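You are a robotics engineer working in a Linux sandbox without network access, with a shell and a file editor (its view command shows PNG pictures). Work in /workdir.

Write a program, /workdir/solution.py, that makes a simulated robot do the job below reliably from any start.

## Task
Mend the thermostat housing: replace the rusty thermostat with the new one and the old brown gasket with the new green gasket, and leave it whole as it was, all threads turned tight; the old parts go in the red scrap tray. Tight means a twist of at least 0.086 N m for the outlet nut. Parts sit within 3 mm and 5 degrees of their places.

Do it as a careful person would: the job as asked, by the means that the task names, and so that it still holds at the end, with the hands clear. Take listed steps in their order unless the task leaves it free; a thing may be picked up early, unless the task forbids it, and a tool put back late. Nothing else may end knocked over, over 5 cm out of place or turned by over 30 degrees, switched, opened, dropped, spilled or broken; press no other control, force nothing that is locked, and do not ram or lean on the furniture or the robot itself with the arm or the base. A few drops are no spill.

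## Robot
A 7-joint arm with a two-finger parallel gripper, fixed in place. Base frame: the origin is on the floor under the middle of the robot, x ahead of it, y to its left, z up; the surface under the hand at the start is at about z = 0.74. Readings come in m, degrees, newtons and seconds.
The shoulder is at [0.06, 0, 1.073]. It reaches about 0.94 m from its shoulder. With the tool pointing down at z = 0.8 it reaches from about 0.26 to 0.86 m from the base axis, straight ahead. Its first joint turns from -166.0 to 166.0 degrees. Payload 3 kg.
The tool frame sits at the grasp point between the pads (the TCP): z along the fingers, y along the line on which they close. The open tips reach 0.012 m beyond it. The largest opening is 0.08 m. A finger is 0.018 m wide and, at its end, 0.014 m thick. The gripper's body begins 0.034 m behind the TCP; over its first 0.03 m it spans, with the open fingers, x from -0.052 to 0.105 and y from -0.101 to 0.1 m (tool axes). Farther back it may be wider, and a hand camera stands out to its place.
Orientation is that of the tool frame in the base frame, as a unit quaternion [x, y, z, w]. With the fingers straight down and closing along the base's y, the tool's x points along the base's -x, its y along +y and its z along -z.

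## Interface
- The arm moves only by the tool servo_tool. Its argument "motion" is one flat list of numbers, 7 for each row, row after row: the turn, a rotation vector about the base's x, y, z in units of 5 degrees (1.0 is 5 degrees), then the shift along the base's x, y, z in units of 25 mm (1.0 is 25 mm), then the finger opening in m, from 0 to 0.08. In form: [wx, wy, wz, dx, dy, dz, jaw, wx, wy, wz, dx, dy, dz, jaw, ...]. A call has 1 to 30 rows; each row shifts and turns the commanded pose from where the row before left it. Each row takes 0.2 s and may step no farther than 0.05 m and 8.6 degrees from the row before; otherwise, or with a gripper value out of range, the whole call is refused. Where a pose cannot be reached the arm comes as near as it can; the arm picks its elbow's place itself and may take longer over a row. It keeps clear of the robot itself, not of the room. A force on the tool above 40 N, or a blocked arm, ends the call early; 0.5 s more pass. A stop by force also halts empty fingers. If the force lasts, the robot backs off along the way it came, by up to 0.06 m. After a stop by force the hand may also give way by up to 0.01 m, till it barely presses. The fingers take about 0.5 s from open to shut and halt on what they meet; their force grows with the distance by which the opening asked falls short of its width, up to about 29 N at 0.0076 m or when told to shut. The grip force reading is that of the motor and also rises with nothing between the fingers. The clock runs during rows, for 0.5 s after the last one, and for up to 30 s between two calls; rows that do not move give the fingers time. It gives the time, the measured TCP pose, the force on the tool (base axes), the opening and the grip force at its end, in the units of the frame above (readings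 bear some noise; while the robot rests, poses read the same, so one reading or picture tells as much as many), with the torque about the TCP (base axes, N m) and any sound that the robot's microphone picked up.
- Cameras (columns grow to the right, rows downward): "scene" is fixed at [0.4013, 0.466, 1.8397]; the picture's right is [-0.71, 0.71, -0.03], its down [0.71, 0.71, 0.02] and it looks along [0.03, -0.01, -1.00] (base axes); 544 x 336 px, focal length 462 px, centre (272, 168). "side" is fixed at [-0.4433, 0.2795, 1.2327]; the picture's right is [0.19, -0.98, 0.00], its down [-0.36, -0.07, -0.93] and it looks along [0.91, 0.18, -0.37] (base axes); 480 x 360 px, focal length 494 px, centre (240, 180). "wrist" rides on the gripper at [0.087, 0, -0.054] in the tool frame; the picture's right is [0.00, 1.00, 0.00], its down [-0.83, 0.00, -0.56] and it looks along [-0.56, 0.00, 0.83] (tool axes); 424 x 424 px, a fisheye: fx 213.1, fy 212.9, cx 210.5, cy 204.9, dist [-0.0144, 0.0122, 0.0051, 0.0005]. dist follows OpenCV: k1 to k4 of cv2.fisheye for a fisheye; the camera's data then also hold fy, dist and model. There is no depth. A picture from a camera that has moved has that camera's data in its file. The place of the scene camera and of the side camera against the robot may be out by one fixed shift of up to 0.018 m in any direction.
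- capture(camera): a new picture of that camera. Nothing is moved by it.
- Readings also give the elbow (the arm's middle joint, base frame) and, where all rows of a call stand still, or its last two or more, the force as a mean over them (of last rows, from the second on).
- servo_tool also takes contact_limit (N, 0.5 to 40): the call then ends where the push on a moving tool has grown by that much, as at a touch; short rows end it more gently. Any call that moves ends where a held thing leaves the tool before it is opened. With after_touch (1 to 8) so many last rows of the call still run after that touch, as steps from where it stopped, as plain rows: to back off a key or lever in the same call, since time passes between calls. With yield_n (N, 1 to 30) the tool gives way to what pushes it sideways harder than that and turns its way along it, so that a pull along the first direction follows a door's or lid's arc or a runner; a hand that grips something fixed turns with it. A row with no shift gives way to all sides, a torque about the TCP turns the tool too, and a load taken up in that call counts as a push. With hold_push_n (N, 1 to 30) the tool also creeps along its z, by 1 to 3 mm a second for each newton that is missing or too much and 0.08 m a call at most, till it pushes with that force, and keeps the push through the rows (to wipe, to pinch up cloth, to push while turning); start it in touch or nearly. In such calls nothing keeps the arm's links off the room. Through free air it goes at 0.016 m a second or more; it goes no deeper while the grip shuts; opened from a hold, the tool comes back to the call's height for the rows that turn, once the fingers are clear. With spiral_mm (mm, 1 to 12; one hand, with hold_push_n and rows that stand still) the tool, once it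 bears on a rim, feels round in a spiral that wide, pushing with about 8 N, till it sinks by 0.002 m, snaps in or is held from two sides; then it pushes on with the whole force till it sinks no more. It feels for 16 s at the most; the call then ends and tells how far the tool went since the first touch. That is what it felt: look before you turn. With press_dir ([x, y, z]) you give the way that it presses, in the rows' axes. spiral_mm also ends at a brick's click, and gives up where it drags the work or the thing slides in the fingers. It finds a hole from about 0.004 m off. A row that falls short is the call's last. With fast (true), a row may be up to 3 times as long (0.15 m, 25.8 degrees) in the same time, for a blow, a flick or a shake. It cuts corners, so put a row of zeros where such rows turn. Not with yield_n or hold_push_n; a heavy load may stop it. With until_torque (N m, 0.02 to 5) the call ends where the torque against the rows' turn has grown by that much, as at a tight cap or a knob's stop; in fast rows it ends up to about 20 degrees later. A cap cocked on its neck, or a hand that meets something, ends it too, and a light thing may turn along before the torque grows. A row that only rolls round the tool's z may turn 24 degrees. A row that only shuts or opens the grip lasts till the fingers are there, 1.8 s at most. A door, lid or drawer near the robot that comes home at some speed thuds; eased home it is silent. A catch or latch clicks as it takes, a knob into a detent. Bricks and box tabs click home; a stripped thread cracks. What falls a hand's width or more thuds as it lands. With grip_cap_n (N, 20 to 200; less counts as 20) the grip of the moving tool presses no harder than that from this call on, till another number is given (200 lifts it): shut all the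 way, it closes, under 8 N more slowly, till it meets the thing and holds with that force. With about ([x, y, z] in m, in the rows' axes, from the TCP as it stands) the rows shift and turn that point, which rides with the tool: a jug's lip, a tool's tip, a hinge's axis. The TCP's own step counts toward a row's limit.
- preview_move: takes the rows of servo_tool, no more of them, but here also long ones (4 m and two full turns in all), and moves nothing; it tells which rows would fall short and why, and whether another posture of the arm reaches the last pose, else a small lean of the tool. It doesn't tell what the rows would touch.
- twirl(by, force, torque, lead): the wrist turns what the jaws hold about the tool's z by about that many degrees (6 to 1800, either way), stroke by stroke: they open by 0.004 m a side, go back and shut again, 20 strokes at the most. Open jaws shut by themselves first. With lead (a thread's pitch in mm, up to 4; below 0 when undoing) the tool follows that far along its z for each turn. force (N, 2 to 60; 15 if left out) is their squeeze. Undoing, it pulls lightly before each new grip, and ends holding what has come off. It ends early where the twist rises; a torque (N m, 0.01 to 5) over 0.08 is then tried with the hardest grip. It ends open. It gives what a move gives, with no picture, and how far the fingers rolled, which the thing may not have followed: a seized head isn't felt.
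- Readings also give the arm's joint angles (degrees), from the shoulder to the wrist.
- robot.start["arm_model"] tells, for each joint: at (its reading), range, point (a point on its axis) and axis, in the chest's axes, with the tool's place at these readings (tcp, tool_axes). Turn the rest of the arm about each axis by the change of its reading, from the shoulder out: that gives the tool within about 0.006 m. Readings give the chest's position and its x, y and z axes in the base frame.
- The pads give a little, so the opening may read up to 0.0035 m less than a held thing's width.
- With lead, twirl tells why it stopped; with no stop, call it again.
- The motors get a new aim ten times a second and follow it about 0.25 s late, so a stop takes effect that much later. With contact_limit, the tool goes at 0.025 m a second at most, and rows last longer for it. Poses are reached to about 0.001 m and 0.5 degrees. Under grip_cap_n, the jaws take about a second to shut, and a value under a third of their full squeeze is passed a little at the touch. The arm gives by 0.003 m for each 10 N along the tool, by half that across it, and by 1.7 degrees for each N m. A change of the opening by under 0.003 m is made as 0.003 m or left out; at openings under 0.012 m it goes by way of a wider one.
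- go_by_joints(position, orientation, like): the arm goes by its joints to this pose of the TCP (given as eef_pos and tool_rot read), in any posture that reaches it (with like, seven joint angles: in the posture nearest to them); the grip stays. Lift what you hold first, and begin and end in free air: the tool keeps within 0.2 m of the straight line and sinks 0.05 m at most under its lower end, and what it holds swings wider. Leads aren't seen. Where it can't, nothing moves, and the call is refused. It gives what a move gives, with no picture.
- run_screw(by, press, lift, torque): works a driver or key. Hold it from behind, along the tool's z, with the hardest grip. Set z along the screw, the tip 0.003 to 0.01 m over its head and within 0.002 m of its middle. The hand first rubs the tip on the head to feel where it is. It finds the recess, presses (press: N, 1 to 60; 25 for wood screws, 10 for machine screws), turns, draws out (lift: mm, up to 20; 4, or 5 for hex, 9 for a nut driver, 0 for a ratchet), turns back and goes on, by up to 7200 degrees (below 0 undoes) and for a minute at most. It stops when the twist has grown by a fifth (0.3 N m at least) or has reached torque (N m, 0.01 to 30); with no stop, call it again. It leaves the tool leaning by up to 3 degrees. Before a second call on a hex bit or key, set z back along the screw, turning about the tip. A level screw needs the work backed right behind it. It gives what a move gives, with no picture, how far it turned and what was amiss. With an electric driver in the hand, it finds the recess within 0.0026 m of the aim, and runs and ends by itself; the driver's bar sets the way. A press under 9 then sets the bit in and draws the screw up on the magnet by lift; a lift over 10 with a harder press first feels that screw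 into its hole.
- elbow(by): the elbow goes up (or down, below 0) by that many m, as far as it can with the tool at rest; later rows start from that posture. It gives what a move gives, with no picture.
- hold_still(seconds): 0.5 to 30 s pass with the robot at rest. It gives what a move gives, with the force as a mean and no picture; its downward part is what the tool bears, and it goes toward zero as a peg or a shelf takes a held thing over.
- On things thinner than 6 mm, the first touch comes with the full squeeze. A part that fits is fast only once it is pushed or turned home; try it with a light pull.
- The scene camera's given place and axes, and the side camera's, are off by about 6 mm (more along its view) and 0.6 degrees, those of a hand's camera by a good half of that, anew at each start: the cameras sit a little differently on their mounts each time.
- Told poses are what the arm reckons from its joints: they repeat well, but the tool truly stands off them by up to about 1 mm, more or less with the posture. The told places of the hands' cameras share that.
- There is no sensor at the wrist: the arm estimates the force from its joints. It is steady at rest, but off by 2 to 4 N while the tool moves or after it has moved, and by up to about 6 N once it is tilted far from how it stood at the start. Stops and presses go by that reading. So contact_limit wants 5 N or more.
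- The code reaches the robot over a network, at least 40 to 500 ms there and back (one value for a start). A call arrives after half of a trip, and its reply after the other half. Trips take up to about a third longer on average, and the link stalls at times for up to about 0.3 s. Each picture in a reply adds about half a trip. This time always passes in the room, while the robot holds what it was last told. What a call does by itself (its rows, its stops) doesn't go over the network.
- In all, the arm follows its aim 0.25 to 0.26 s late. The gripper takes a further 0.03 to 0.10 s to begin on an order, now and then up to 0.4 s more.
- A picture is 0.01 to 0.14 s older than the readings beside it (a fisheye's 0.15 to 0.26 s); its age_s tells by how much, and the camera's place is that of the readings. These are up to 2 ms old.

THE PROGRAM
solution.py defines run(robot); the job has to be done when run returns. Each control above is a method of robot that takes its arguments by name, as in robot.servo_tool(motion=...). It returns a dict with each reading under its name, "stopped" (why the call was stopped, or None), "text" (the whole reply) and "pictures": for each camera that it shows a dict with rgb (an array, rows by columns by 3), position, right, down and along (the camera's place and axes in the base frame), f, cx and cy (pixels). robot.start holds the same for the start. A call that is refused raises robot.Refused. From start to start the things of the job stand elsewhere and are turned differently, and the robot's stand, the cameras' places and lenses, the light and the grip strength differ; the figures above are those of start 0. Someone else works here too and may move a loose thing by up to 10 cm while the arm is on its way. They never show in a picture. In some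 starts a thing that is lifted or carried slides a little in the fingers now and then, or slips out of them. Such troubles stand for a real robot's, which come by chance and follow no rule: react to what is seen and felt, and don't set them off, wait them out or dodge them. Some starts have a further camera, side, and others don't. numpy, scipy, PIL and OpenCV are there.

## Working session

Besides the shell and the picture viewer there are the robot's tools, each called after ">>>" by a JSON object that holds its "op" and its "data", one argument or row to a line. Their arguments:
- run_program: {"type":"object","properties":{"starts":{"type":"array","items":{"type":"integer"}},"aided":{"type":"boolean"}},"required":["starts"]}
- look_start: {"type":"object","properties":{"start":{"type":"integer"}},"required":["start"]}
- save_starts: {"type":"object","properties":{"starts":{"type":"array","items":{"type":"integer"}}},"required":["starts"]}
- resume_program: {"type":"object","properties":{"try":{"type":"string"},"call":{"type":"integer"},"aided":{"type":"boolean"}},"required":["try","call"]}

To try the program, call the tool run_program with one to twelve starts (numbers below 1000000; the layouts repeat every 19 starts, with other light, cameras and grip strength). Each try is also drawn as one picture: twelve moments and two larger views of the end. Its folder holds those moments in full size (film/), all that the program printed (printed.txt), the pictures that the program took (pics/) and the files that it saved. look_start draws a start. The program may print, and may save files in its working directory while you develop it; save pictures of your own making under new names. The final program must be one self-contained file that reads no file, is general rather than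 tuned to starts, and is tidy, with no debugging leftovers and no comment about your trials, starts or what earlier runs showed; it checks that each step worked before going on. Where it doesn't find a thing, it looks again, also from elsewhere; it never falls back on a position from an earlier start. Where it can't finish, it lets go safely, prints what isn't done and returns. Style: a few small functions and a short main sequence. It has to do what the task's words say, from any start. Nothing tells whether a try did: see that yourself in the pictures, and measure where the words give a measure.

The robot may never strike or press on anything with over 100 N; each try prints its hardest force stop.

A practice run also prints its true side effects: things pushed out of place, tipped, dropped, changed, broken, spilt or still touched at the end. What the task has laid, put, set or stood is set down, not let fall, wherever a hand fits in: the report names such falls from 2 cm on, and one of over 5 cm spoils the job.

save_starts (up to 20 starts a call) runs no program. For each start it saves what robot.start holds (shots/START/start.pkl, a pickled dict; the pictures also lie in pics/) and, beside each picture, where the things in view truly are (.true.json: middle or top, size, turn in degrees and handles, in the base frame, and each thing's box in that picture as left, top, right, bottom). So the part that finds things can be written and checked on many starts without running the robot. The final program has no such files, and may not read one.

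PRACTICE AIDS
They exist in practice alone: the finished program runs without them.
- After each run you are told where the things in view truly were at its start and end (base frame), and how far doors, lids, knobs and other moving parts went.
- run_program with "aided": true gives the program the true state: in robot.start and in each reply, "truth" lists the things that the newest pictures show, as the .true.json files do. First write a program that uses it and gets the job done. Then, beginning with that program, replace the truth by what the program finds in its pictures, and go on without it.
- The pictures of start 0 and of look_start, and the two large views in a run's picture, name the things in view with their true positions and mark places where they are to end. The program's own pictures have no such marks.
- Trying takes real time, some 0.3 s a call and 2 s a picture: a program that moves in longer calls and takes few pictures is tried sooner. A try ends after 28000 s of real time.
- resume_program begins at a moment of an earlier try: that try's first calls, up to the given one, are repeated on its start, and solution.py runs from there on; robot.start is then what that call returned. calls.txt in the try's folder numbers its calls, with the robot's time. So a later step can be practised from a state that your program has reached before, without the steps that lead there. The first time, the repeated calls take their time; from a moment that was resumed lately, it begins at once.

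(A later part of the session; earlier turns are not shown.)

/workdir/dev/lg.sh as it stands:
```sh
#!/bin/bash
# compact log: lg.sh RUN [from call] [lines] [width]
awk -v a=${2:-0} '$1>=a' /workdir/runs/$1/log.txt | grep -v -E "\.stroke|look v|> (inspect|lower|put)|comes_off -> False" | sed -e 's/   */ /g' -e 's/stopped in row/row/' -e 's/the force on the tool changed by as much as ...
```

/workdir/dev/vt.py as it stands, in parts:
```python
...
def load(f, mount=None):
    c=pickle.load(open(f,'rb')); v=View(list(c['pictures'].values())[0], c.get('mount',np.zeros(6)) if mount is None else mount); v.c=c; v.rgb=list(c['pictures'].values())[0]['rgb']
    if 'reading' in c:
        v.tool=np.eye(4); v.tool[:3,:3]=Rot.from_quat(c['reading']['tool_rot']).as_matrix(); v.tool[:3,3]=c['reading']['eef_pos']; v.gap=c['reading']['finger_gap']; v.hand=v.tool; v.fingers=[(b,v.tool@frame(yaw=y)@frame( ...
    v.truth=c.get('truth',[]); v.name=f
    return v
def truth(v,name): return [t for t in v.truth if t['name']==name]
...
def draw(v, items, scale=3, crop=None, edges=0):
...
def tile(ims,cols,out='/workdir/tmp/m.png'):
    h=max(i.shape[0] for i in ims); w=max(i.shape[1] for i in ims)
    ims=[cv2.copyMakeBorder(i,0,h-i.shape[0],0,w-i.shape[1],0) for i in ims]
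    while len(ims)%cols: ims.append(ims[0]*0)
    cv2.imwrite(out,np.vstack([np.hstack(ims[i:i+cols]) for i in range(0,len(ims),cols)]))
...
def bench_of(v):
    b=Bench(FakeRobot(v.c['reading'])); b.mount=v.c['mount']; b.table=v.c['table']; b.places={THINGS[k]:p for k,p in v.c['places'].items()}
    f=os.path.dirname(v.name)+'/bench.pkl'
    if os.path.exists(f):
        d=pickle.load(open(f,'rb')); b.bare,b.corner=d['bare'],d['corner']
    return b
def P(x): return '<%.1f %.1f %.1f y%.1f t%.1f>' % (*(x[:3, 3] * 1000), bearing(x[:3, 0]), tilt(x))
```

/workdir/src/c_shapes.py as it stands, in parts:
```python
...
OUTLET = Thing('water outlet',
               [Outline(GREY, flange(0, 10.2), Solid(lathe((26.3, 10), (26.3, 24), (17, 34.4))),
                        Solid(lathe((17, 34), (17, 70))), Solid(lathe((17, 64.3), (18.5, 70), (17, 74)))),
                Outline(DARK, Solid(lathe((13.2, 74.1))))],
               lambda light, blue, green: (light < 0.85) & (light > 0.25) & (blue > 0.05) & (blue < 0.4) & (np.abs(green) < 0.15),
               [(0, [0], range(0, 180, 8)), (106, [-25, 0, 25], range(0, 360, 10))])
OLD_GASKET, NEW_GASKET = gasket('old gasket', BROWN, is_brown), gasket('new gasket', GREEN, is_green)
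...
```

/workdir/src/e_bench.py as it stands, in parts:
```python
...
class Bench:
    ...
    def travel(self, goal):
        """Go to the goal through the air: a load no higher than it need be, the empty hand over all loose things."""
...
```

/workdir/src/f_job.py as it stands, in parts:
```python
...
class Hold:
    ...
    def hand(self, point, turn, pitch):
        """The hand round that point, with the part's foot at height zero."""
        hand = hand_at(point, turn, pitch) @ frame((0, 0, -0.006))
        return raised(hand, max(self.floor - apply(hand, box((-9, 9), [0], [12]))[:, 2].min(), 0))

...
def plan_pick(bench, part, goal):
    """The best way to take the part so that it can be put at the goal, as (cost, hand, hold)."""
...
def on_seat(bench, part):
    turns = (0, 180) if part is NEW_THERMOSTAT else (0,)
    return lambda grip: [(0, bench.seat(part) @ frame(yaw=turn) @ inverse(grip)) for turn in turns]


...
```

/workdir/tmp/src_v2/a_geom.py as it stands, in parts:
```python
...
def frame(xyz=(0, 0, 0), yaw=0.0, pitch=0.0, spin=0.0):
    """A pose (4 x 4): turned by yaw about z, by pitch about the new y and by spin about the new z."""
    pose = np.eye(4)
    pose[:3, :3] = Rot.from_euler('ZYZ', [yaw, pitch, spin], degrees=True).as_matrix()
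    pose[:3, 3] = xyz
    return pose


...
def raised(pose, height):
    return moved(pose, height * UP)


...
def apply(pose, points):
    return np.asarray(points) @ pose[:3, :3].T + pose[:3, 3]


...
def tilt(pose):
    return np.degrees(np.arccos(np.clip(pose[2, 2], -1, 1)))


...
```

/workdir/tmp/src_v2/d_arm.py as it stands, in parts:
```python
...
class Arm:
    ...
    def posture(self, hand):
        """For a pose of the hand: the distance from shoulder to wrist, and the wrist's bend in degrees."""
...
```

>>> {"op": "run_program", "data": {
  "starts": [1,2,3,4,6,7,8,9,10,11,12,17],
  "aided": true
}}

```text
start 1: the program ran to its end; ended at 1356 s after 900 calls; force stops 0; side effects: none; picture: runs/015_start1/film.png
truly, at the start (base frame, m): new thermostat middle [0.735, -0.228, 0.765], turned 168.0 degrees; new green gasket middle [0.562, -0.385, 0.749], turned -90.0 degrees; water outlet middle [0.63, -0.05, 0.85], turned -90.0 degrees; outlet nut middle [0.63, 0.002, 0.829], turned -90.0 degrees; outlet nut middle [0.63, -0.102, 0.829], turned -90.0 degrees; rusty thermostat middle [0.63, -0.05, 0.805], turned -90.0 degrees; old brown gasket middle [0.62, -0.05, 0.819], turned -90.0 degrees; red scrap tray inside top [0.63, 0.24, 0.744], turned -90.0 degrees; thermostat rest middle [0.59, -0.24, 0.756], turned -90.0 degrees
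truly, at the end (base frame, m): new thermostat middle [0.631, -0.05, 0.805], turned -90.0 degrees; new green gasket middle [0.62, -0.05, 0.819], turned -90.0 degrees; water outlet middle [0.629, -0.05, 0.85], turned -90.0 degrees; outlet nut middle [0.63, 0.002, 0.829], turned -29.0 degrees; outlet nut middle [0.63, -0.102, 0.829], turned -42.0 degrees; rusty thermostat middle [0.595, 0.22, 0.769], turned -120.0 degrees; old brown gasket middle [0.63, 0.284, 0.753], turned 30.0 degrees; red scrap tray inside top [0.63, 0.24, 0.744], turned -90.0 degrees; red scrap tray middle [0.63, 0.24, 0.755], turned -90.0 degrees; leaflet middle [0.872, 0.076, 0.873], turned -99.0 degrees
The thermostat and the gasket are replaced, both nuts are tight and the old parts lie in the tray.

start 2: the program ran to its end; ended at 1525 s after 888 calls; force stops 0; side effects: none; picture: runs/015_start2/film.png
truly, at the start (base frame, m): new thermostat middle [0.342, 0.596, 0.765], turned -6.0 degrees; new green gasket middle [0.572, 0.244, 0.749], turned -57.0 degrees; water outlet middle [0.481, 0.622, 0.85], turned -45.0 degrees; outlet nut middle [0.444, 0.659, 0.829], turned -45.0 degrees; outlet nut middle [0.518, 0.585, 0.829], turned -45.0 degrees; old brown gasket middle [0.473, 0.615, 0.819], turned -45.0 degrees; red scrap tray inside top [0.276, 0.827, 0.744], turned -45.0 degrees
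truly, at the end (base frame, m): new thermostat middle [0.481, 0.622, 0.805], turned -45.0 degrees; new green gasket middle [0.474, 0.614, 0.819], turned -45.0 degrees; water outlet middle [0.481, 0.622, 0.85], turned -46.0 degrees; outlet nut middle [0.444, 0.659, 0.829], turned 16.0 degrees; outlet nut middle [0.518, 0.585, 0.829], turned 15.0 degrees; rusty thermostat middle [0.298, 0.755, 0.769], turned -88.0 degrees; old brown gasket middle [0.276, 0.828, 0.753], turned 60.0 degrees; red scrap tray inside top [0.276, 0.827, 0.744], turned -45.0 degrees; red scrap tray middle [0.276, 0.827, 0.755], turned -45.0 degrees
The thermostat and the gasket are replaced, both nuts are tight and the old parts lie in the tray.

start 3: the program ran to its end; ended at 1448 s after 921 calls; force stops 0; side effects: none; picture: runs/015_start3/film.png
truly, at the start (base frame, m): new thermostat middle [0.489, 0.448, 0.765], turned 19.0 degrees; new green gasket middle [0.82, 0.154, 0.749], turned -150.0 degrees; water outlet middle [0.587, 0.516, 0.85], turned -45.0 degrees; outlet nut middle [0.55, 0.553, 0.829], turned -45.0 degrees; outlet nut middle [0.624, 0.479, 0.829], turned -45.0 degrees; old brown gasket middle [0.579, 0.509, 0.819], turned -45.0 degrees; red scrap tray inside top [0.382, 0.721, 0.744], turned -45.0 degrees
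truly, at the end (base frame, m): new thermostat middle [0.586, 0.516, 0.805], turned 135.0 degrees; new green gasket middle [0.58, 0.509, 0.819], turned -45.0 degrees; water outlet middle [0.587, 0.515, 0.85], turned -45.0 degrees; outlet nut middle [0.55, 0.553, 0.829], turned 13.0 degrees; outlet nut middle [0.624, 0.479, 0.829], turned 13.0 degrees; rusty thermostat middle [0.401, 0.678, 0.769], turned -90.0 degrees; old brown gasket middle [0.351, 0.754, 0.753], turned 30.0 degrees; red scrap tray inside top [0.382, 0.722, 0.744], turned -45.0 degrees; red scrap tray middle [0.382, 0.722, 0.755], turned -45.0 degrees
The thermostat and the gasket are replaced, both nuts are tight and the old parts lie in the tray.

start 4: the program ran to its end; ended at 946 s after 568 calls; force stops 0; side effects: none; picture: runs/015_start4/film.png
truly, at the start (base frame, m): new thermostat middle [0.747, 0.337, 0.765], turned -12.0 degrees; new green gasket middle [0.651, 0.241, 0.749], turned -86.0 degrees; water outlet middle [0.445, 0.516, 0.85], turned -45.0 degrees; outlet nut middle [0.409, 0.553, 0.829], turned -45.0 degrees; outlet nut middle [0.482, 0.479, 0.829], turned -45.0 degrees; rusty thermostat middle [0.445, 0.516, 0.805], turned -45.0 degrees; old brown gasket middle [0.438, 0.509, 0.819], turned -45.0 degrees; red scrap tray inside top [0.24, 0.721, 0.744], turned -45.0 degrees; red scrap tray middle [0.24, 0.721, 0.755], turned -45.0 degrees
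truly, at the end (base frame, m): new thermostat middle [0.446, 0.516, 0.805], turned 135.0 degrees; new green gasket middle [0.438, 0.509, 0.819], turned -45.0 degrees; water outlet middle [0.446, 0.516, 0.85], turned -45.0 degrees; outlet nut middle [0.374, 0.486, 0.746], turned 144.0 degrees; outlet nut middle [0.319, 0.417, 0.746], turned 31.0 degrees; rusty thermostat middle [0.281, 0.733, 0.769], turned -91.0 degrees; old brown gasket middle [0.21, 0.753, 0.753], turned -90.0 degrees; red scrap tray inside top [0.24, 0.721, 0.744], turned -45.0 degrees; thermostat rest middle [0.552, 0.354, 0.756], turned -45.0 degrees; red scrap tray middle [0.24, 0.721, 0.755], turned -45.0 degrees; leaflet middle [0.745, 0.656, 0.873], turned -34.0 degrees
Stopped: the left nut lies where the hand cannot take it. Not done: fit and tighten the left nut; fit and tighten the right nut; leave the old gasket in the tray; leave the rusty thermostat in the tray

start 6: the program ran to its end; ended at 1420 s after 959 calls; force stops 0; side effects: none; picture: runs/015_start6/film.png
truly, at the start (base frame, m): new thermostat middle [0.655, 0.535, 0.765], turned -138.0 degrees; new green gasket middle [0.578, 0.189, 0.749], turned 114.0 degrees; water outlet middle [0.445, 0.516, 0.85], turned -45.0 degrees; outlet nut middle [0.409, 0.553, 0.829], turned -45.0 degrees; outlet nut middle [0.482, 0.479, 0.829], turned -45.0 degrees; rusty thermostat middle [0.445, 0.516, 0.805], turned -45.0 degrees; old brown gasket middle [0.438, 0.509, 0.819], turned -45.0 degrees; red scrap tray inside top [0.24, 0.721, 0.744], turned -45.0 degrees; thermostat rest middle [0.552, 0.354, 0.756], turned -45.0 degrees
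truly, at the end (base frame, m): new thermostat middle [0.445, 0.517, 0.805], turned -45.0 degrees; new green gasket middle [0.438, 0.509, 0.819], turned -45.0 degrees; water outlet middle [0.446, 0.516, 0.85], turned 135.0 degrees; outlet nut middle [0.409, 0.553, 0.829], turned 14.0 degrees; outlet nut middle [0.482, 0.479, 0.829], turned 16.0 degrees; rusty thermostat middle [0.282, 0.733, 0.769], turned -90.0 degrees; old brown gasket middle [0.21, 0.752, 0.753], turned -89.0 degrees; red scrap tray inside top [0.24, 0.721, 0.744], turned -45.0 degrees; red scrap tray middle [0.24, 0.721, 0.755], turned -45.0 degrees; leaflet middle [0.64, 0.812, 0.873], turned -47.0 degrees
The thermostat and the gasket are replaced, both nuts are tight and the old parts lie in the tray.

start 7: the program ran to its end; ended at 1348 s after 881 calls; force stops 0; side effects: none; picture: runs/015_start7/film.png
truly, at the start (base frame, m): new thermostat middle [0.668, -0.318, 0.765], turned -97.0 degrees; new green gasket middle [0.673, -0.154, 0.749], turned 154.0 degrees; water outlet middle [0.58, 0.0, 0.85], turned -90.0 degrees; outlet nut middle [0.58, 0.052, 0.829], turned -90.0 degrees; outlet nut middle [0.58, -0.052, 0.829], turned -90.0 degrees; old brown gasket middle [0.569, 0.0, 0.819], turned -90.0 degrees; red scrap tray inside top [0.58, 0.29, 0.744], turned -90.0 degrees
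truly, at the end (base frame, m): new thermostat middle [0.579, 0.0, 0.805], turned -90.0 degrees; new green gasket middle [0.57, 0.0, 0.819], turned -90.0 degrees; water outlet middle [0.58, 0.0, 0.85], turned -90.0 degrees; outlet nut middle [0.58, 0.052, 0.829], turned -29.0 degrees; outlet nut middle [0.58, -0.052, 0.829], turned -148.0 degrees; rusty thermostat middle [0.545, 0.269, 0.769], turned -120.0 degrees; old brown gasket middle [0.58, 0.334, 0.753], turned 30.0 degrees; red scrap tray inside top [0.58, 0.29, 0.744], turned -90.0 degrees; red scrap tray middle [0.58, 0.29, 0.755], turned -90.0 degrees
The thermostat and the gasket are replaced, both nuts are tight and the old parts lie in the tray.

start 8: the program ran to its end; ended at 1557 s after 991 calls; force stops 0; side effects: none; picture: runs/015_start8/film.png
truly, at the start (base frame, m): new thermostat middle [0.645, -0.177, 0.765], turned -118.0 degrees; new green gasket middle [0.417, -0.301, 0.749], turned 104.0 degrees; water outlet middle [0.58, 0.0, 0.85], turned -90.0 degrees; outlet nut middle [0.58, 0.052, 0.829], turned -90.0 degrees; outlet nut middle [0.58, -0.052, 0.829], turned -90.0 degrees; old brown gasket middle [0.569, 0.0, 0.819], turned -90.0 degrees; red scrap tray inside top [0.58, 0.29, 0.744], turned -90.0 degrees; thermostat rest middle [0.54, -0.19, 0.756], turned -90.0 degrees
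truly, at the end (base frame, m): new thermostat middle [0.579, 0.0, 0.805], turned -93.0 degrees; new green gasket middle [0.57, 0.0, 0.819], turned -90.0 degrees; water outlet middle [0.579, 0.001, 0.85], turned -90.0 degrees; outlet nut middle [0.58, 0.052, 0.829], turned 30.0 degrees; outlet nut middle [0.58, -0.052, 0.829], turned -29.0 degrees; rusty thermostat middle [0.544, 0.269, 0.769], turned -120.0 degrees; old brown gasket middle [0.579, 0.334, 0.753], turned 30.0 degrees; red scrap tray inside top [0.58, 0.29, 0.744], turned -90.0 degrees; red scrap tray middle [0.58, 0.29, 0.755], turned -90.0 degrees; leaflet middle [0.905, 0.137, 0.873], turned -83.0 degrees
The thermostat and the gasket are replaced, both nuts are tight and the old parts lie in the tray.

start 9: the program ran to its end; ended at 1353 s after 923 calls; force stops 0; side effects: none; picture: runs/015_start9/film.png
truly, at the start (base frame, m): new thermostat middle [0.508, 0.559, 0.765], turned -94.0 degrees; new green gasket middle [0.735, 0.152, 0.749], turned -3.0 degrees; water outlet middle [0.516, 0.445, 0.85], turned -45.0 degrees; outlet nut middle [0.479, 0.482, 0.829], turned -45.0 degrees; outlet nut middle [0.553, 0.409, 0.829], turned -45.0 degrees; old brown gasket middle [0.509, 0.438, 0.819], turned -45.0 degrees; red scrap tray inside top [0.311, 0.651, 0.744], turned -45.0 degrees; thermostat rest middle [0.622, 0.283, 0.756], turned -45.0 degrees
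truly, at the end (base frame, m): new thermostat middle [0.516, 0.446, 0.805], turned -46.0 degrees; new green gasket middle [0.509, 0.438, 0.819], turned -45.0 degrees; water outlet middle [0.516, 0.445, 0.85], turned -45.0 degrees; outlet nut middle [0.479, 0.482, 0.829], turned 12.0 degrees; outlet nut middle [0.553, 0.409, 0.829], turned 13.0 degrees; rusty thermostat middle [0.352, 0.662, 0.769], turned -89.0 degrees; old brown gasket middle [0.28, 0.682, 0.753], turned -90.0 degrees; red scrap tray inside top [0.311, 0.651, 0.744], turned -45.0 degrees; red scrap tray middle [0.311, 0.651, 0.755], turned -45.0 degrees
The thermostat and the gasket are replaced, both nuts are tight and the old parts lie in the tray.

start 10: the program ran to its end; ended at 1583 s after 874 calls; force stops 0; side effects: none; picture: runs/015_start10/film.png
truly, at the start (base frame, m): new thermostat middle [0.34, 0.558, 0.765], turned -129.0 degrees; new green gasket middle [0.657, 0.222, 0.749], turned 77.0 degrees; water outlet middle [0.445, 0.516, 0.85], turned -45.0 degrees; outlet nut middle [0.409, 0.553, 0.829], turned -45.0 degrees; outlet nut middle [0.482, 0.479, 0.829], turned -45.0 degrees; old brown gasket middle [0.438, 0.509, 0.819], turned -45.0 degrees; red scrap tray inside top [0.24, 0.721, 0.744], turned -45.0 degrees
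truly, at the end (base frame, m): new thermostat middle [0.445, 0.517, 0.805], turned -45.0 degrees; new green gasket middle [0.438, 0.51, 0.819], turned -45.0 degrees; water outlet middle [0.446, 0.517, 0.85], turned -45.0 degrees; outlet nut middle [0.409, 0.553, 0.829], turned 6.0 degrees; outlet nut middle [0.482, 0.479, 0.829], turned 9.0 degrees; rusty thermostat middle [0.282, 0.733, 0.769], turned -90.0 degrees; old brown gasket middle [0.21, 0.752, 0.753], turned -90.0 degrees; red scrap tray inside top [0.24, 0.721, 0.744], turned -45.0 degrees; red scrap tray middle [0.24, 0.721, 0.755], turned -45.0 degrees
The thermostat and the gasket are replaced, both nuts are tight and the old parts lie in the tray.

start 11: the program ran to its end; ended at 1668 s after 889 calls; force stops 0; side effects: none; picture: runs/015_start11/film.png
truly, at the start (base frame, m): new thermostat middle [0.628, 0.39, 0.765], turned 45.0 degrees; new green gasket middle [0.719, 0.253, 0.749], turned 147.0 degrees; water outlet middle [0.445, 0.516, 0.85], turned -45.0 degrees; outlet nut middle [0.409, 0.553, 0.829], turned -45.0 degrees; outlet nut middle [0.482, 0.479, 0.829], turned -45.0 degrees; old brown gasket middle [0.438, 0.509, 0.819], turned -45.0 degrees; red scrap tray inside top [0.24, 0.721, 0.744], turned -45.0 degrees
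truly, at the end (base frame, m): new thermostat middle [0.445, 0.516, 0.805], turned 135.0 degrees; new green gasket middle [0.438, 0.509, 0.819], turned -45.0 degrees; water outlet middle [0.446, 0.516, 0.85], turned 135.0 degrees; outlet nut middle [0.409, 0.553, 0.829], turned 10.0 degrees; outlet nut middle [0.482, 0.479, 0.829], turned 10.0 degrees; rusty thermostat middle [0.282, 0.733, 0.769], turned -90.0 degrees; old brown gasket middle [0.209, 0.752, 0.753], turned -90.0 degrees; red scrap tray inside top [0.24, 0.721, 0.744], turned -45.0 degrees; red scrap tray middle [0.24, 0.721, 0.755], turned -45.0 degrees
The thermostat and the gasket are replaced, both nuts are tight and the old parts lie in the tray.

start 12: the program ran to its end; ended at 1396 s after 859 calls; force stops 0; side effects: none; picture: runs/015_start12/film.png
truly, at the start (base frame, m): new thermostat middle [0.644, 0.265, 0.765], turned -162.0 degrees; new green gasket middle [0.541, -0.271, 0.749], turned -23.0 degrees; water outlet middle [0.63, 0.15, 0.85], turned -90.0 degrees; outlet nut middle [0.63, 0.098, 0.829], turned -90.0 degrees; old brown gasket middle [0.619, 0.15, 0.819], turned -90.0 degrees; red scrap tray inside top [0.63, 0.44, 0.744], turned -90.0 degrees
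truly, at the end (base frame, m): new thermostat middle [0.63, 0.151, 0.805], turned -90.0 degrees; new green gasket middle [0.62, 0.151, 0.819], turned -90.0 degrees; water outlet middle [0.629, 0.15, 0.85], turned -90.0 degrees; outlet nut middle [0.63, 0.202, 0.829], turned -39.0 degrees; outlet nut middle [0.63, 0.098, 0.829], turned -37.0 degrees; rusty thermostat middle [0.667, 0.42, 0.769], turned -119.0 degrees; old brown gasket middle [0.63, 0.484, 0.753], turned -30.0 degrees; red scrap tray inside top [0.63, 0.441, 0.744], turned -90.0 degrees; red scrap tray middle [0.63, 0.441, 0.755], turned -90.0 degrees
The thermostat and the gasket are replaced, both nuts are tight and the old parts lie in the tray.

start 17: the program ran to its end; ended at 956 s after 594 calls; force stops 0; side effects: none; picture: runs/015_start17/film.png
truly, at the start (base frame, m): new thermostat middle [0.386, 0.463, 0.765], turned -60.0 degrees; new green gasket middle [0.706, 0.55, 0.749], turned 7.0 degrees; water outlet middle [0.41, 0.622, 0.85], turned -45.0 degrees; outlet nut middle [0.373, 0.659, 0.829], turned -45.0 degrees; outlet nut middle [0.447, 0.585, 0.829], turned -45.0 degrees; old brown gasket middle [0.403, 0.615, 0.819], turned -45.0 degrees; red scrap tray inside top [0.205, 0.827, 0.744], turned -45.0 degrees
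truly, at the end (base frame, m): new thermostat middle [0.409, 0.622, 0.805], turned -45.0 degrees; new green gasket middle [0.706, 0.55, 0.749], turned 7.0 degrees; water outlet middle [0.128, 0.565, 0.777], turned 30.0 degrees; outlet nut middle [0.269, 0.537, 0.746], turned -90.0 degrees; outlet nut middle [0.24, 0.453, 0.746], turned 90.0 degrees; old brown gasket middle [0.189, 0.844, 0.753], turned 30.0 degrees; red scrap tray inside top [0.205, 0.828, 0.744], turned -45.0 degrees; thermostat rest middle [0.516, 0.46, 0.756], turned -45.0 degrees; leaflet middle [0.547, 0.887, 0.873], turned -64.0 degrees
Stopped: the arm fell short of its goal. Not done: fit the new gasket; fit the water outlet; fit and tighten the left nut; fit and tighten the right nut; leave the old gasket in the tray; leave the rusty thermostat in the tray
```

```bash
cd /workdir; dev/lg.sh 015_start4 545 20 200; echo; dev/lg.sh 015_start17 440 30 260
```

```text
 545 909.5 in_hand match 0.66 shift [-0.2 0. 0.3] turn [ 0.1 0.1 -0.2]
 550 917.0 stop: row 7: touch aske [0.4458, 0.5154, 0.8701] F [0.1, 0.4, 2.4] gap 0.034
 550 917.0 = lower -> -6.332e-05 (1.1s)
 552 919.3 > fit water_outlet
 559 927.9 = sightings water_outlet [v68 v69] <446.5 516.1 813.0 y45.0 t0.2> 0.06 -> [[0.6393 <446.1 515.7 813.2 y45.4 t0.4>] [0.6093 <446.1 515.7 813.2 y45.4 t0.4>] [0.3381 <445.3 512.3 816.0 y42.6 t
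 559 927.9 = inspect -> <446.3 515.7 813.2 y45.4 t0.0> (1.6s)
 559 927.9 = fit -> True (1.6s)
 559 927.9 > fit_nut 1
 566 942.0 = sightings left_nut [v70 v71] <374.1 486.3 740.1 y55.8 t0.0> 0.06 -> [[0.886 <374.2 486.5 739.9 y55.3 t0.6>] [0.856 <374.2 486.5 739.9 y55.3 t0.7>] [0.8534 <374.2 486.5 739.9 y105.7 t0.6>]
 566 942.0 = inspect -> <374.3 486.4 740.1 y55.3 t0.0> (1.9s)
 566 942.0 = strokes_up 1 -> None (1.9s)
 566 942.0 = plan_pick left_nut -> None (0.1s)
 566 942.0 = plan_pick left_nut -> None (0.1s)
 566 942.0 ! fit_nut Stuck the left nut lies where the hand cannot take it
 566 942.0 > withdraw 
 568 945.9 end

 442 731.9 in_hand match 0.67 shift [0.2 0.1 0.3] turn [ 0.3 -0.1 0.1]
 446 738.7 in_hand match 0.67 shift [-0. -0.2 -0.3] turn [-0.3 -1.2 -0.3]
 453 748.4 stop: row 7: touch aske [0.4085, 0.6238, 0.8311] F [1.8, -1.5, -0.2] gap 0.0115
 453 748.4 = lower -> 0.0003084 (0.6s)
 455 750.6 > fit new_thermostat
 462 759.4 = sightings new_thermostat [v50 v51] <409.7 622.9 781.2 y134.9 t0.0> 0.06 -> [[0.5951 <410.0 622.1 781.9 y133.1 t0.7>] [0.5651 <410.0 622.1 781.9 y133.1 t0.7>]] (0.2s)
 462 759.4 = inspect -> <410.3 622.1 781.9 y133.0 t0.0> (0.8s)
 462 759.4 = fit -> True (0.9s)
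 462 759.4 > fit new_gasket
 469 771.8 = sightings new_gasket [v52 v53] <705.4 561.2 740.9 y97.6 t0.0> 0.06 -> [[0.9501 <705.2 561.4 740.9 y97.3 t0.4>] [0.9201 <705.2 561.4 740.9 y97.4 t0.4>] [0.9201 <705.2 561.4 740.9 y97.4 t0.4>]] (1.0s)
 469 771.8 = inspect -> <705.2 561.5 740.9 y97.3 t0.0> (1.5s)
 469 771.8 = plan_pick new_gasket -> [0.09466 <709.4 506.0 760.3 y7.3 t150.0> ] (0.0s)
 469 771.8 > pick new_gasket <709.4 506.0 760.3 y7.3 t150.0> 
 471 776.5 stop: [0.6587, 0.4996, 0.8507] F [0.4, -0.5, -0.1] gap 0.0163 out of reach, approached as far as the arm can: row 8 (row 8: the arm is stretched; short by 0.005 m and 7.0 degrees)
 471 776.5 ! pick Mishap the arm fell short of its goal
 471 776.5 ! fit Mishap the arm fell short of its goal
 471 776.5 > recover 
 473 779.0 stop: [0.657, 0.4984, 0.9137] F [-0.2, 0.1, 0.1] gap 0.0263 out of reach, approached as far as the arm can: row 4 (row 4: the arm is stretched; short by 0.009 m and 0.0 degrees)
 473 779.0 > fit new_gasket
 480 787.4 = sightings new_gasket [v54 v55] <705.2 561.5 740.9 y97.3 t0.0> 0.06 -> [[0.9546 <705.3 561.5 740.9 y97.4 t0.5>] [0.9246 <705.3 561.5 740.9 y97.4 t0.5>] [0.9246 <705.3 561.5 740.9 y97.4 t0.5>] [0.2406 <694.4 537.2 769.4 y-89.3 t169.2>]] (1.0s)
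 480 787.4 = inspect -> <705.3 561.6 740.9 y97.4 t0.0> (1.2s)
 480 787.4 = plan_pick new_gasket -> [0.09453 <709.5 506.0 760.3 y7.4 t150.0> ] (0.0s)
 480 787.4 > pick new_gasket <709.5 506.0 760.3 y7.4 t150.0> 
 482 792.4 stop: [0.6599, 0.499, 0.8512] F [1.0, 0.7, 0.9] gap 0.0159 out of reach, approached as far as the arm can: row 8 (row 8: the arm is stretched; short by 0.003 m and 4.0 degrees)
 482 792.4 ! pick Mishap the arm fell short of its goal
 482 792.4 ! fit Mishap the arm fell short of its goal
 482 792.4 > recover 
 484 794.9 stop: [0.6585, 0.498, 0.9133] F [0.9, 0.6, -0.2] gap 0.0259 out of reach, approached as far as the arm can: row 4 (row 4: the arm is stretched; short by 0.009 m and 0.0 degrees)
 484 794.9 > fit new_gasket
 491 803.4 = sightings new_gasket [v56 v57] <705.3 561.6 740.9 y97.4 t0.0> 0.06 -> [[0.9519 <705.1 561.5 740.8 y97.3 t0.4>] [0.9219 <705.1 561.5 740.8 y97.3 t0.4>] [0.9219 <705.1 561.5 740.8 y97.3 t0.5>]] (0.9s)
```

```bash
cd /workdir && for s in 1 2 3 6 7 8 9 10 11 12; do echo "== $s"; grep -E "! |> recover|> search|force:|sound|hear" runs/015_start$s/log.txt | sed 's/   */ /g' | cut -c1-170 | head -14; done
```

```text
== 1
== 2
== 3
 478 775.7 ! lower Mishap the part slipped out of the fingers
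 478 775.7 ! put Mishap the part slipped out of the fingers
 478 775.7 ! fit Mishap the part slipped out of the fingers
 478 775.7 > recover 
 481 779.7 > search new_gasket [0.631 0.3807 0.8552]
== 6
 571 872.1 ! put Mishap the water outlet does not go down into its place
 571 872.1 ! fit Mishap the water outlet does not go down into its place
 571 872.1 > recover 
== 7
== 8
 115 208.3 force: [0.5792, 0.0533, 0.848] [2.0, -0.1, -14.5]
 397 674.7 ! lower Mishap the part slipped out of the fingers
 397 674.7 ! put Mishap the part slipped out of the fingers
 397 674.7 ! scrap Mishap the part slipped out of the fingers
 397 674.7 > recover 
 400 678.1 > search rusty_thermostat [0.573 0.0508 0.9042]
 605 982.5 ! put Mishap the water outlet does not go down into its place
 605 982.5 ! fit Mishap the water outlet does not go down into its place
 605 982.5 > recover 
 609 990.9 force: [0.5819, -0.361, 0.818] [-0.9, 3.4, 15.0]
 610 991.8 force: [0.5818, -0.3606, 0.8179] [-1.5, 3.3, 27.2]
 611 992.7 force: [0.579, -0.3605, 0.8084] [0.3, 1.5, 21.5]
 612 993.5 force: [0.5787, -0.3611, 0.8086] [1.4, -1.7, 19.9]
 613 994.4 force: [0.5788, -0.3608, 0.8086] [0.6, -3.6, 18.2]
== 9
 531 809.1 ! lower Mishap the part slipped out of the fingers
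 531 809.1 ! put Mishap the part slipped out of the fingers
 531 809.1 ! fit Mishap the part slipped out of the fingers
 531 809.1 > recover 
 534 812.2 > search water_outlet [0.3708 0.4212 0.8874]
== 10
== 11
== 12
```

```bash
cd /workdir && dev/lg.sh 015_start6 520 30 200; echo; dev/lg.sh 015_start8 550 48 200
```

```text
 522 812.8 = sightings water_outlet [v61 v62] <130.1 592.1 739.4 y-63.2 t0.3> 0.06 -> [[0.8384 <130.3 592.1 740.4 y-63.2 t0.1>] [0.8087 <130.3 592.1 740.4 y116.8 t0.1>] [0.8084 <130.3 592.1 740.4 y-63
 522 812.8 = inspect -> <130.3 592.0 740.2 y-63.2 t0.0> (2.8s)
 522 812.8 = plan_pick water_outlet -> [0.02907 <130.3 592.0 797.2 y-63.2 t180.0> ] (0.1s)
 522 812.8 > pick water_outlet <130.3 592.0 797.2 y-63.2 t180.0> 
 533 827.0 in_hand match 0.79 shift [-0.4 -0. 0.3] turn [ 0. 0.1 -0.1]
 537 835.5 in_hand match 0.09 shift [0. 0. 0.] turn [0. 0. 0.]
 543 842.0 stop: row 9: touch aske [0.4457, 0.5163, 0.8812] F [-1.2, -1.2, 0.4] gap 0.0338
 543 842.0 = lower -> 0.01047 (1.2s)
 547 845.8 in_hand match 0.12 shift [0. 0. 0.] turn [0. 0. 0.]
 553 852.3 stop: row 9: touch aske [0.4459, 0.516, 0.8812] F [-1.0, -0.2, 1.3] gap 0.0338
 553 852.3 = lower -> 0.01047 (0.2s)
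 557 856.0 in_hand match 0.11 shift [0. 0. 0.] turn [0. 0. 0.]
 560 860.3 stop: row 9: touch aske [0.446, 0.5159, 0.8817] F [-0.6, 0.1, -0.9] gap 0.0338
 560 860.3 = lower -> 0.01097 (0.2s)
 564 864.0 in_hand match 0.12 shift [0. 0. 0.] turn [0. 0. 0.]
 570 870.7 stop: row 9: touch aske [0.4462, 0.5162, 0.8814] F [-1.1, -0.4, -1.8] gap 0.0338
 570 870.7 = lower -> 0.01067 (0.2s)
 571 872.1 ! put Mishap the water outlet does not go down into its place
 571 872.1 ! fit Mishap the water outlet does not go down into its place
 571 872.1 > recover 
 574 878.7 in_hand match 0.73 shift [ 0.9 0.4 10. ] turn [0.1 0.1 0.6]
 578 882.9 stop: row 4: touch aske [0.134, 0.5164, 0.8115] F [-1.7, 0.0, -2.4] gap 0.0338
 578 882.9 = lower -> 0.003669 (1.2s)
 580 885.1 > fit water_outlet
 587 893.1 = sightings water_outlet [v69 v70] <134.2 516.1 744.0 y-60.0 t0.2> 0.06 -> [[0.8431 <134.3 516.5 743.1 y-60.0 t0.4>] [0.8131 <134.3 516.5 743.1 y-60.0 t0.4>] [0.8116 <134.3 516.5 743.1 y120
 587 893.1 = inspect -> <134.1 516.6 740.2 y-60.0 t0.0> (1.6s)
 587 893.1 = plan_pick water_outlet -> [0.02998 <134.1 516.6 797.2 y-60.0 t180.0> ] (0.1s)
 587 893.1 > pick water_outlet <134.1 516.6 797.2 y-60.0 t180.0> 
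 601 911.2 in_hand match 0.44 shift [-0.2 -0.2 -0.3] turn [ 0. 0.5 -0.6]
 605 919.5 in_hand match 0.65 shift [ 0.9 0.5 -2.8] turn [ 0.1 -0.7 0.4]

 551 918.3 = sightings water_outlet [v66 v67] <620.2 -379.5 739.7 y0.4 t0.0> 0.06 -> [[0.8803 <620.3 -379.3 740.0 y0.5 t0.1>] [0.8503 <620.3 -379.3 740.0 y0.5 t0.1>] [0.8503 <620.3 -379.3 740.0 y0.5 t
 551 918.3 = inspect -> <620.3 -379.4 739.7 y0.5 t0.0> (1.8s)
 551 918.3 = plan_pick water_outlet -> [0.00693 <620.3 -379.4 796.7 y-179.5 t180.0> ] (0.1s)
 551 918.3 > pick water_outlet <620.3 -379.4 796.7 y-179.5 t180.0> 
 565 937.3 in_hand match 0.83 shift [-0.5 -0.3 0.1] turn [-0. -0. 0.1]
 569 946.9 in_hand match 0.11 shift [0. 0. 0.] turn [0. 0. 0.]
 575 952.7 stop: row 3: touch aske [0.5795, 0.0003, 0.9004] F [-1.3, 0.0, -1.6] gap 0.0332
 575 952.7 = lower -> 0.02989 (1.1s)
 579 956.6 in_hand match 0.18 shift [0. 0. 0.] turn [0. 0. 0.]
 585 962.5 stop: row 3: touch aske [0.5802, 0.0006, 0.9009] F [1.1, -0.4, 0.9] gap 0.0328
 585 962.5 = lower -> 0.03039 (0.1s)
 589 966.4 in_hand match 0.16 shift [0. 0. 0.] turn [0. 0. 0.]
 594 971.4 stop: row 3: touch aske [0.58, 0.0004, 0.9009] F [0.6, -0.7, -1.4] gap 0.0328
 594 971.4 = lower -> 0.03039 (0.1s)
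 598 975.3 in_hand match 0.07 shift [0. 0. 0.] turn [0. 0. 0.]
 604 981.0 stop: row 3: touch aske [0.5796, 0.0006, 0.9009] F [-0.4, 0.2, -3.2] gap 0.0328
 604 981.0 = lower -> 0.03039 (0.1s)
 605 982.5 ! put Mishap the water outlet does not go down into its place
 605 982.5 ! fit Mishap the water outlet does not go down into its place
 605 982.5 > recover 
 608 989.8 in_hand match 0.03 shift [0. 0. 0.] turn [0. 0. 0.]
 609 990.9 force: [0.5819, -0.361, 0.818] [-0.9, 3.4, 15.0]
 610 991.8 force: [0.5818, -0.3606, 0.8179] [-1.5, 3.3, 27.2]
 611 992.7 force: [0.579, -0.3605, 0.8084] [0.3, 1.5, 21.5]
 612 993.5 force: [0.5787, -0.3611, 0.8086] [1.4, -1.7, 19.9]
 613 994.4 force: [0.5788, -0.3608, 0.8086] [0.6, -3.6, 18.2]
 614 995.7 stop: row 3: touch aske [0.5789, -0.3611, 0.8084] F [0.8, -0.9, 0.2] gap 0.0328
 614 995.7 = lower -> 0.0108 (1.4s)
 616 998.2 > fit water_outlet
 623 1006.8 = sightings water_outlet [v74 v75] <579.2 -361.6 750.6 y0.0 t0.5> 0.06 -> [[0.9335 <602.8 -361.2 739.8 y175.3 t0.1>] [0.9335 <602.8 -361.2 739.8 y175.3 t0.1>] [0.2469 <579.4 -379.7 775.6 y
 623 1006.8 = inspect -> <602.8 -361.2 739.7 y-4.7 t0.0> (1.4s)
 623 1006.8 = plan_pick water_outlet -> [0.00623 <602.8 -361.2 796.7 y175.3 t180.0> ] (0.1s)
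 623 1006.8 > pick water_outlet <602.8 -361.2 796.7 y175.3 t180.0> 
 637 1026.0 in_hand match 0.85 shift [-0.2 0.3 -0.1] turn [-0.1 0.1 0.1]
 641 1035.3 in_hand match 0.57 shift [-0.1 -0.3 0.2] turn [ 0.1 0.1 -0.1]
 648 1044.7 stop: row 7: touch aske [0.5792, 0.0008, 0.8697] F [-0.9, -0.4, 1.5] gap 0.034
 648 1044.7 = lower -> -0.0003324 (1.2s)
 650 1047.0 > fit water_outlet
 657 1055.5 = sightings water_outlet [v78 v79] <579.8 0.7 812.4 y0.1 t0.2> 0.06 -> [[0.6119 <579.5 0.8 812.8 y0.0 t0.1>] [0.582 <579.5 0.8 812.8 y0.0 t0.1>] [0.5818 <579.4 0.8 812.8 y-0.0 t0.1>] [0.16
 657 1055.5 = inspect -> <579.5 0.8 812.8 y0.0 t0.0> (2.2s)
 657 1055.5 = fit -> True (2.2s)
 657 1055.5 > fit_nut 1
 664 1069.7 = sightings left_nut [v80 v81] <420.6 279.8 739.7 y60.8 t0.0> 0.06 -> [[0.9638 <420.3 279.8 740.2 y59.8 t0.7>] [0.8965 <420.3 279.8 740.2 y102.5 t0.5>] [0.8944 <420.3 279.8 740.2 y78.3 t0.
 664 1069.7 = inspect -> <420.4 279.8 739.7 y59.8 t0.0> (0.8s)
 664 1069.7 = strokes_up 1 -> None (0.8s)
 664 1069.7 = plan_pick left_nut -> [0.07033 <421.9 279.8 757.6 y179.8 t165.0> ] (0.1s)
 664 1069.7 > pick left_nut <421.9 279.8 757.6 y179.8 t165.0> 
 674 1081.4 in_hand match 0.78 shift [-0.4 -0.4 -0.2] turn [-0. 0. -0.]
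```

```bash
cd /workdir && grep -E "look v" runs/015_start8/log.txt | awk '$1>=560 && $1<=612' | sed 's/   */ /g'; grep -E "look v" runs/015_start6/log.txt | awk '$1>=530 && $1<=606' | sed 's/   */ /g'; cat > tmp/t4.py <<'E'
exec(open('dev/vt.py').read())
ims=[]
for r,n in [(8,68),(8,69),(8,72),(8,73),(6,63),(6,64),(6,68),(6,72)]:
    v=load(f'runs/015_start{r}/v{n}.pkl'); g=v.c['load'][1]; p=v.hand@g
    t=truth(v,'water outlet'); print(r,n,P(p),t and (t[0]['centre'],t[0]['tilt'],t[0]['yaw']))
    ims.append(draw(v,[(OUTLET.shape,p)],scale=1.15))
tile(ims,4)
E
python tmp/t4.py
```

```text
 565 937.3 look v68 <620.1 -379.6 797.4 y-179.7 t179.8> gap 0.034
 569 946.9 look v69 <580.3 0.6 911.3 y-179.8 t179.9> gap 0.0336
 579 956.6 look v70 <579.0 0.8 910.8 y179.8 t179.6> gap 0.0332
 589 966.4 look v71 <578.8 0.2 910.6 y179.7 t179.6> gap 0.0328
 598 975.3 look v72 <578.7 0.5 910.6 y179.8 t179.8> gap 0.0328
 608 989.8 look v73 <581.6 -360.2 825.4 y180.0 t179.3> gap 0.0328
 533 827.0 look v63 <130.0 592.1 797.4 y-63.0 t179.9> gap 0.0338
 537 835.5 look v64 <446.5 515.4 911.0 y45.0 t179.8> gap 0.0338
 547 845.8 look v65 <446.9 515.6 911.0 y45.0 t179.8> gap 0.0338
 557 856.0 look v66 <446.6 515.9 910.6 y45.5 t179.8> gap 0.0338
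 564 864.0 look v67 <445.7 516.1 910.5 y45.4 t179.9> gap 0.0338
 574 878.7 look v68 <134.8 515.9 817.6 y-60.3 t179.7> gap 0.0338
 584 888.5 look v69 <134.4 516.6 847.9 y-68.1 t179.7> gap 0.0799
 587 893.1 look v70 <134.5 516.6 848.2 y21.8 t179.7> gap 0.0799
 601 911.2 look v71 <133.9 516.4 797.1 y-59.6 t179.9> gap 0.0338
 605 919.5 look v72 <447.1 516.6 909.9 y44.9 t179.7> gap 0.0338
8 68 <620.2 -379.4 739.7 y0.5 t0.1> ([0.62, -0.38, 0.777], 0, -89.0)
8 69 <580.8 0.4 853.5 y0.4 t0.1> ([0.599, -0.001, 0.875], 34, -96.0)
8 72 <579.2 0.4 852.8 y-0.1 t0.1> ([0.598, 0.0, 0.875], 36, -101.0)
8 73 <582.8 -360.1 767.6 y0.1 t0.6> ([0.599, -0.358, 0.79], 32, -103.0)
6 63 <130.3 592.0 740.2 y-63.2 t0.0> ([0.13, 0.592, 0.777], 0, 27.0)
6 64 <445.9 515.4 853.5 y44.9 t0.3> ([0.446, 0.515, 0.879], 0, 135.0)
6 68 <135.0 516.0 760.1 y-60.4 t0.2> ([0.134, 0.516, 0.786], 0, 29.0)
6 72 <446.3 516.5 853.4 y45.1 t0.1> ([0.447, 0.516, 0.893], 1, 135.0)
```

View /workdir/tmp/m.png

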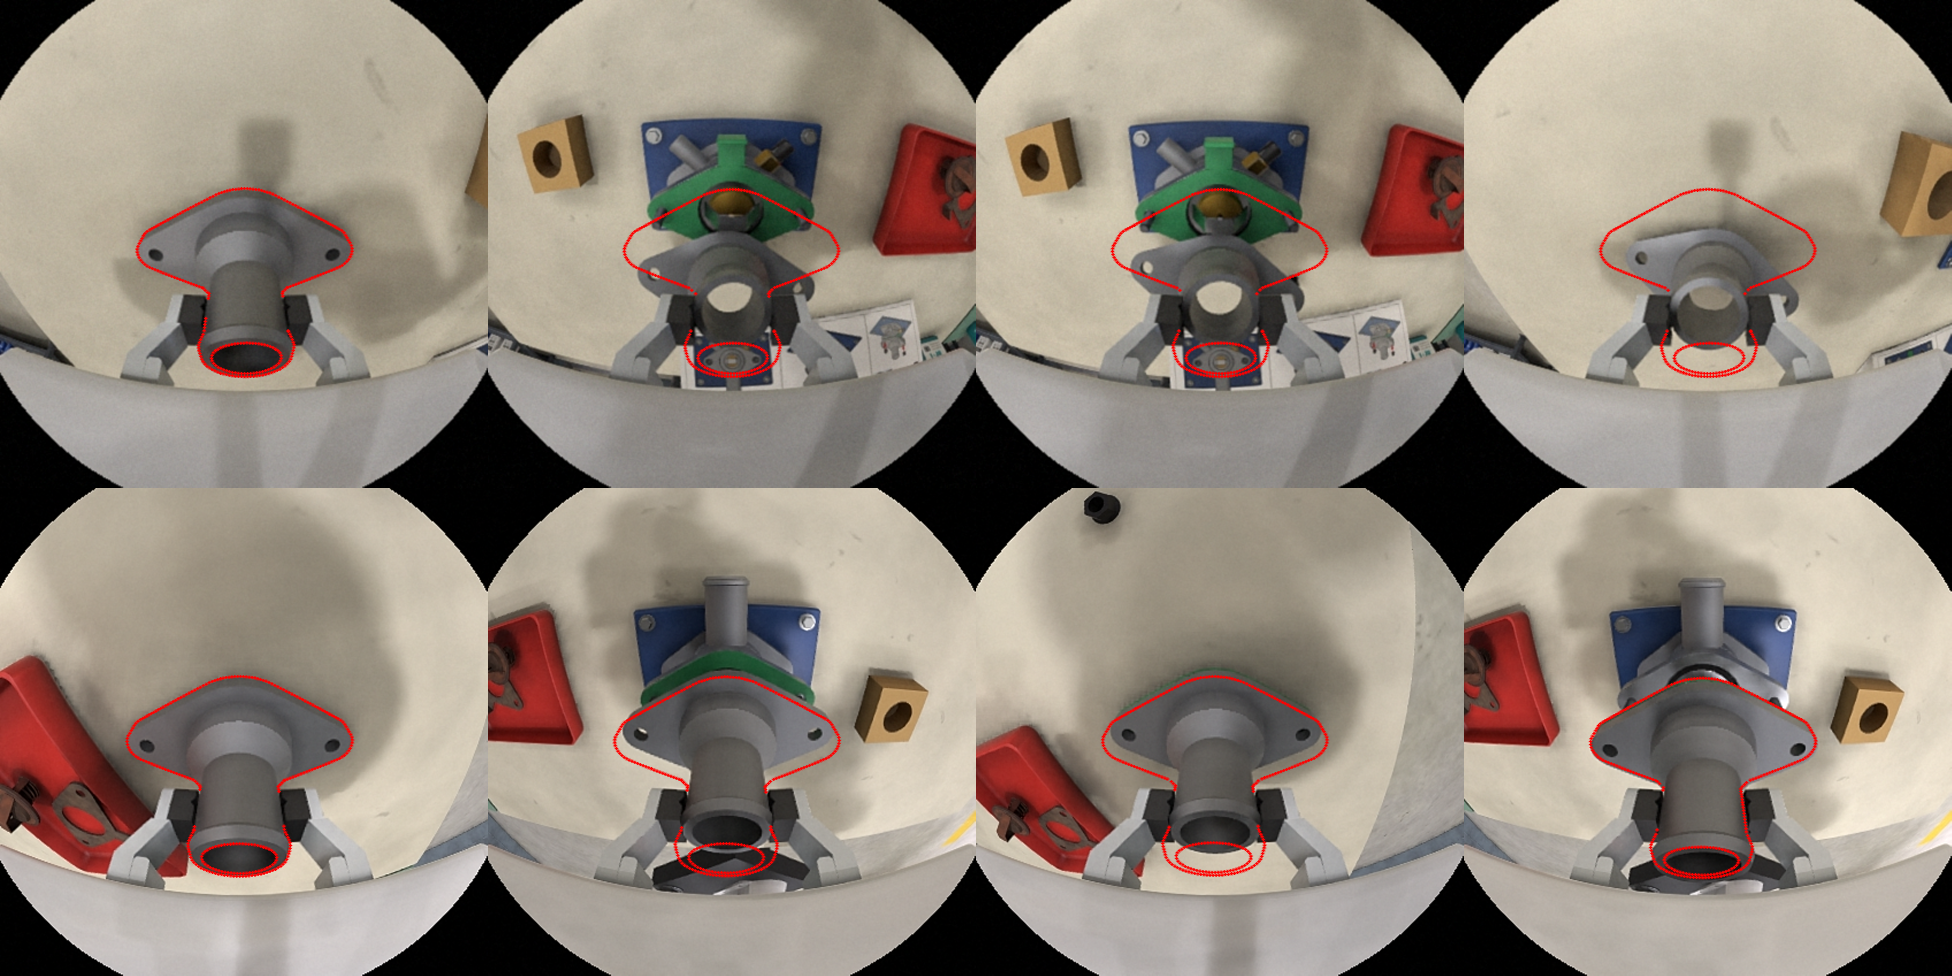

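```bash
cd /workdir && for r in runs/01[45]_start*; do awk '/> shed_gasket/{f=1;n=0;next} f&&/look v/{n++;next} f{printf "%d ",n; f=0}' $r/log.txt; done; echo; cat > tmp/t4.py <<'E'
exec(open('dev/vt.py').read())
v=load('runs/015_start17/v53.pkl'); b=bench_of(v); b.arm.jaw=0.016
p=plan_pick(b,NEW_GASKET,on_seat(b,NEW_GASKET)); print(P(b.arm.aim),P(p[1]),b.arm.posture(p[1]))
over = apply(b.places[NEW_GASKET], NEW_GASKET.points)[:, 2].max() + 0.02 - p[1][2, 3]
old=b.arm.rows
def rows(goal,**k):
    r=old(goal,**k); print(P(goal),len(r),np.round(b.arm.posture(goal),3).tolist()); return r
b.arm.rows=rows; b.arm.run=lambda r:0
b.travel(raised(p[1],over))
import re
mx=[]
for f in glob.glob('runs/015_start*/v*.pkl')[::3]:
    c=pickle.load(open(f,'rb'))['reading']; h=frame(c['eef_pos']); h[:3,:3]=Rot.from_quat(c['tool_rot']).as_matrix(); mx.append((round(b.arm.posture(h)[0],4),round(tilt(h)),c['joint angles']))
for m in sorted(mx)[-6:]: print(m)
print([j['range'] for j in b.arm.robot.start['arm_model']['joints']] if 'joints' in b.arm.robot.start['arm_model'] else b.arm.robot.start['arm_model']['range'])
E
python tmp/t4.py
```

```text
1 2 1 1 1 1 1 1 1 1 1 1 1 2 1 1 
<644.8 499.5 836.1 y-169.3 t179.6> <709.7 505.6 760.3 y7.6 t150.0> (np.float64(0.6766397559304048), np.float64(21.592356792000004))
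<644.8 499.5 850.9 y-169.3 t179.6> 1 [0.681, 59.386]
<647.5 499.8 850.9 y-162.0 t178.6> 1 [0.687, 62.279]
<650.2 500.0 850.9 y-154.6 t177.4> 1 [0.694, 65.554]
<652.9 500.3 850.9 y-147.2 t176.2> 1 [0.702, 69.191]
<655.6 500.5 850.9 y-139.8 t174.9> 1 [0.709, 73.257]
<658.3 500.8 850.9 y-132.5 t173.7> 1 [0.715, 78.163]
<661.0 501.0 850.9 y-125.1 t172.4> 1 [0.722, 84.847]
<663.7 501.3 850.9 y-117.7 t171.2> 1 [0.727, 85.795]
<666.4 501.5 850.9 y-110.3 t169.9> 1 [0.732, 86.462]
<669.1 501.8 850.9 y-103.0 t168.7> 1 [0.735, 86.803]
<671.8 502.1 850.9 y-95.6 t167.5> 1 [0.738, 86.782]
<674.6 502.3 850.9 y-88.2 t166.2> 1 [0.738, 86.368]
<677.3 502.6 850.9 y-80.9 t165.0> 1 [0.738, 85.541]
<680.0 502.8 850.9 y-73.5 t163.7> 1 [0.736, 84.287]
<682.7 503.1 850.9 y-66.1 t162.5> 1 [0.732, 82.6]
<685.4 503.3 850.9 y-58.7 t161.2> 1 [0.727, 80.483]
<688.1 503.6 850.9 y-51.4 t160.0> 1 [0.721, 77.947]
<690.8 503.9 850.9 y-44.0 t158.7> 1 [0.714, 68.637]
<693.5 504.1 850.9 y-36.6 t157.5> 1 [0.706, 61.707]
<696.2 504.4 850.9 y-29.3 t156.2> 1 [0.698, 55.286]
<698.9 504.6 850.9 y-21.9 t155.0> 1 [0.69, 49.023]
<701.6 504.9 850.9 y-14.5 t153.7> 1 [0.681, 42.866]
<704.3 505.1 850.9 y-7.2 t152.5> 1 [0.673, 36.85]
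<707.0 505.4 850.9 y0.2 t151.2> 1 [0.666, 31.058]
<709.7 505.6 850.9 y7.6 t150.0> 1 [0.66, 25.611]
<709.7 505.6 778.4 y7.6 t150.0> 3 [0.672, 22.129]
(np.float64(0.6893), 179, [68.0, 60.4, 12.7, 60.0, -12.9, 61.2, 35.0])
(np.float64(0.6893), 180, [74.1, 42.5, -2.6, 60.0, 1.7, 77.7, 26.4])
(np.float64(0.6934), 180, [51.1, 67.1, 27.7, 56.6, -28.9, 62.1, -132.9])
(np.float64(0.7033), 180, [58.1, 65.7, 15.4, 50.7, -15.5, 65.2, 35.8])
(np.float64(0.704), 180, [54.5, 67.4, 23.6, 49.7, -23.8, 66.7, -21.7])
(np.float64(0.7049), 180, [59.8, 65.8, 12.4, 49.7, -12.2, 65.7, 64.4])
[[-164.0, 164.0], [-99.0, 99.0], [-164.0, 164.0], [6.0, 174.0], [-164.0, 164.0], [-33.0, 179.0], [-209.0, 119.0]]
```

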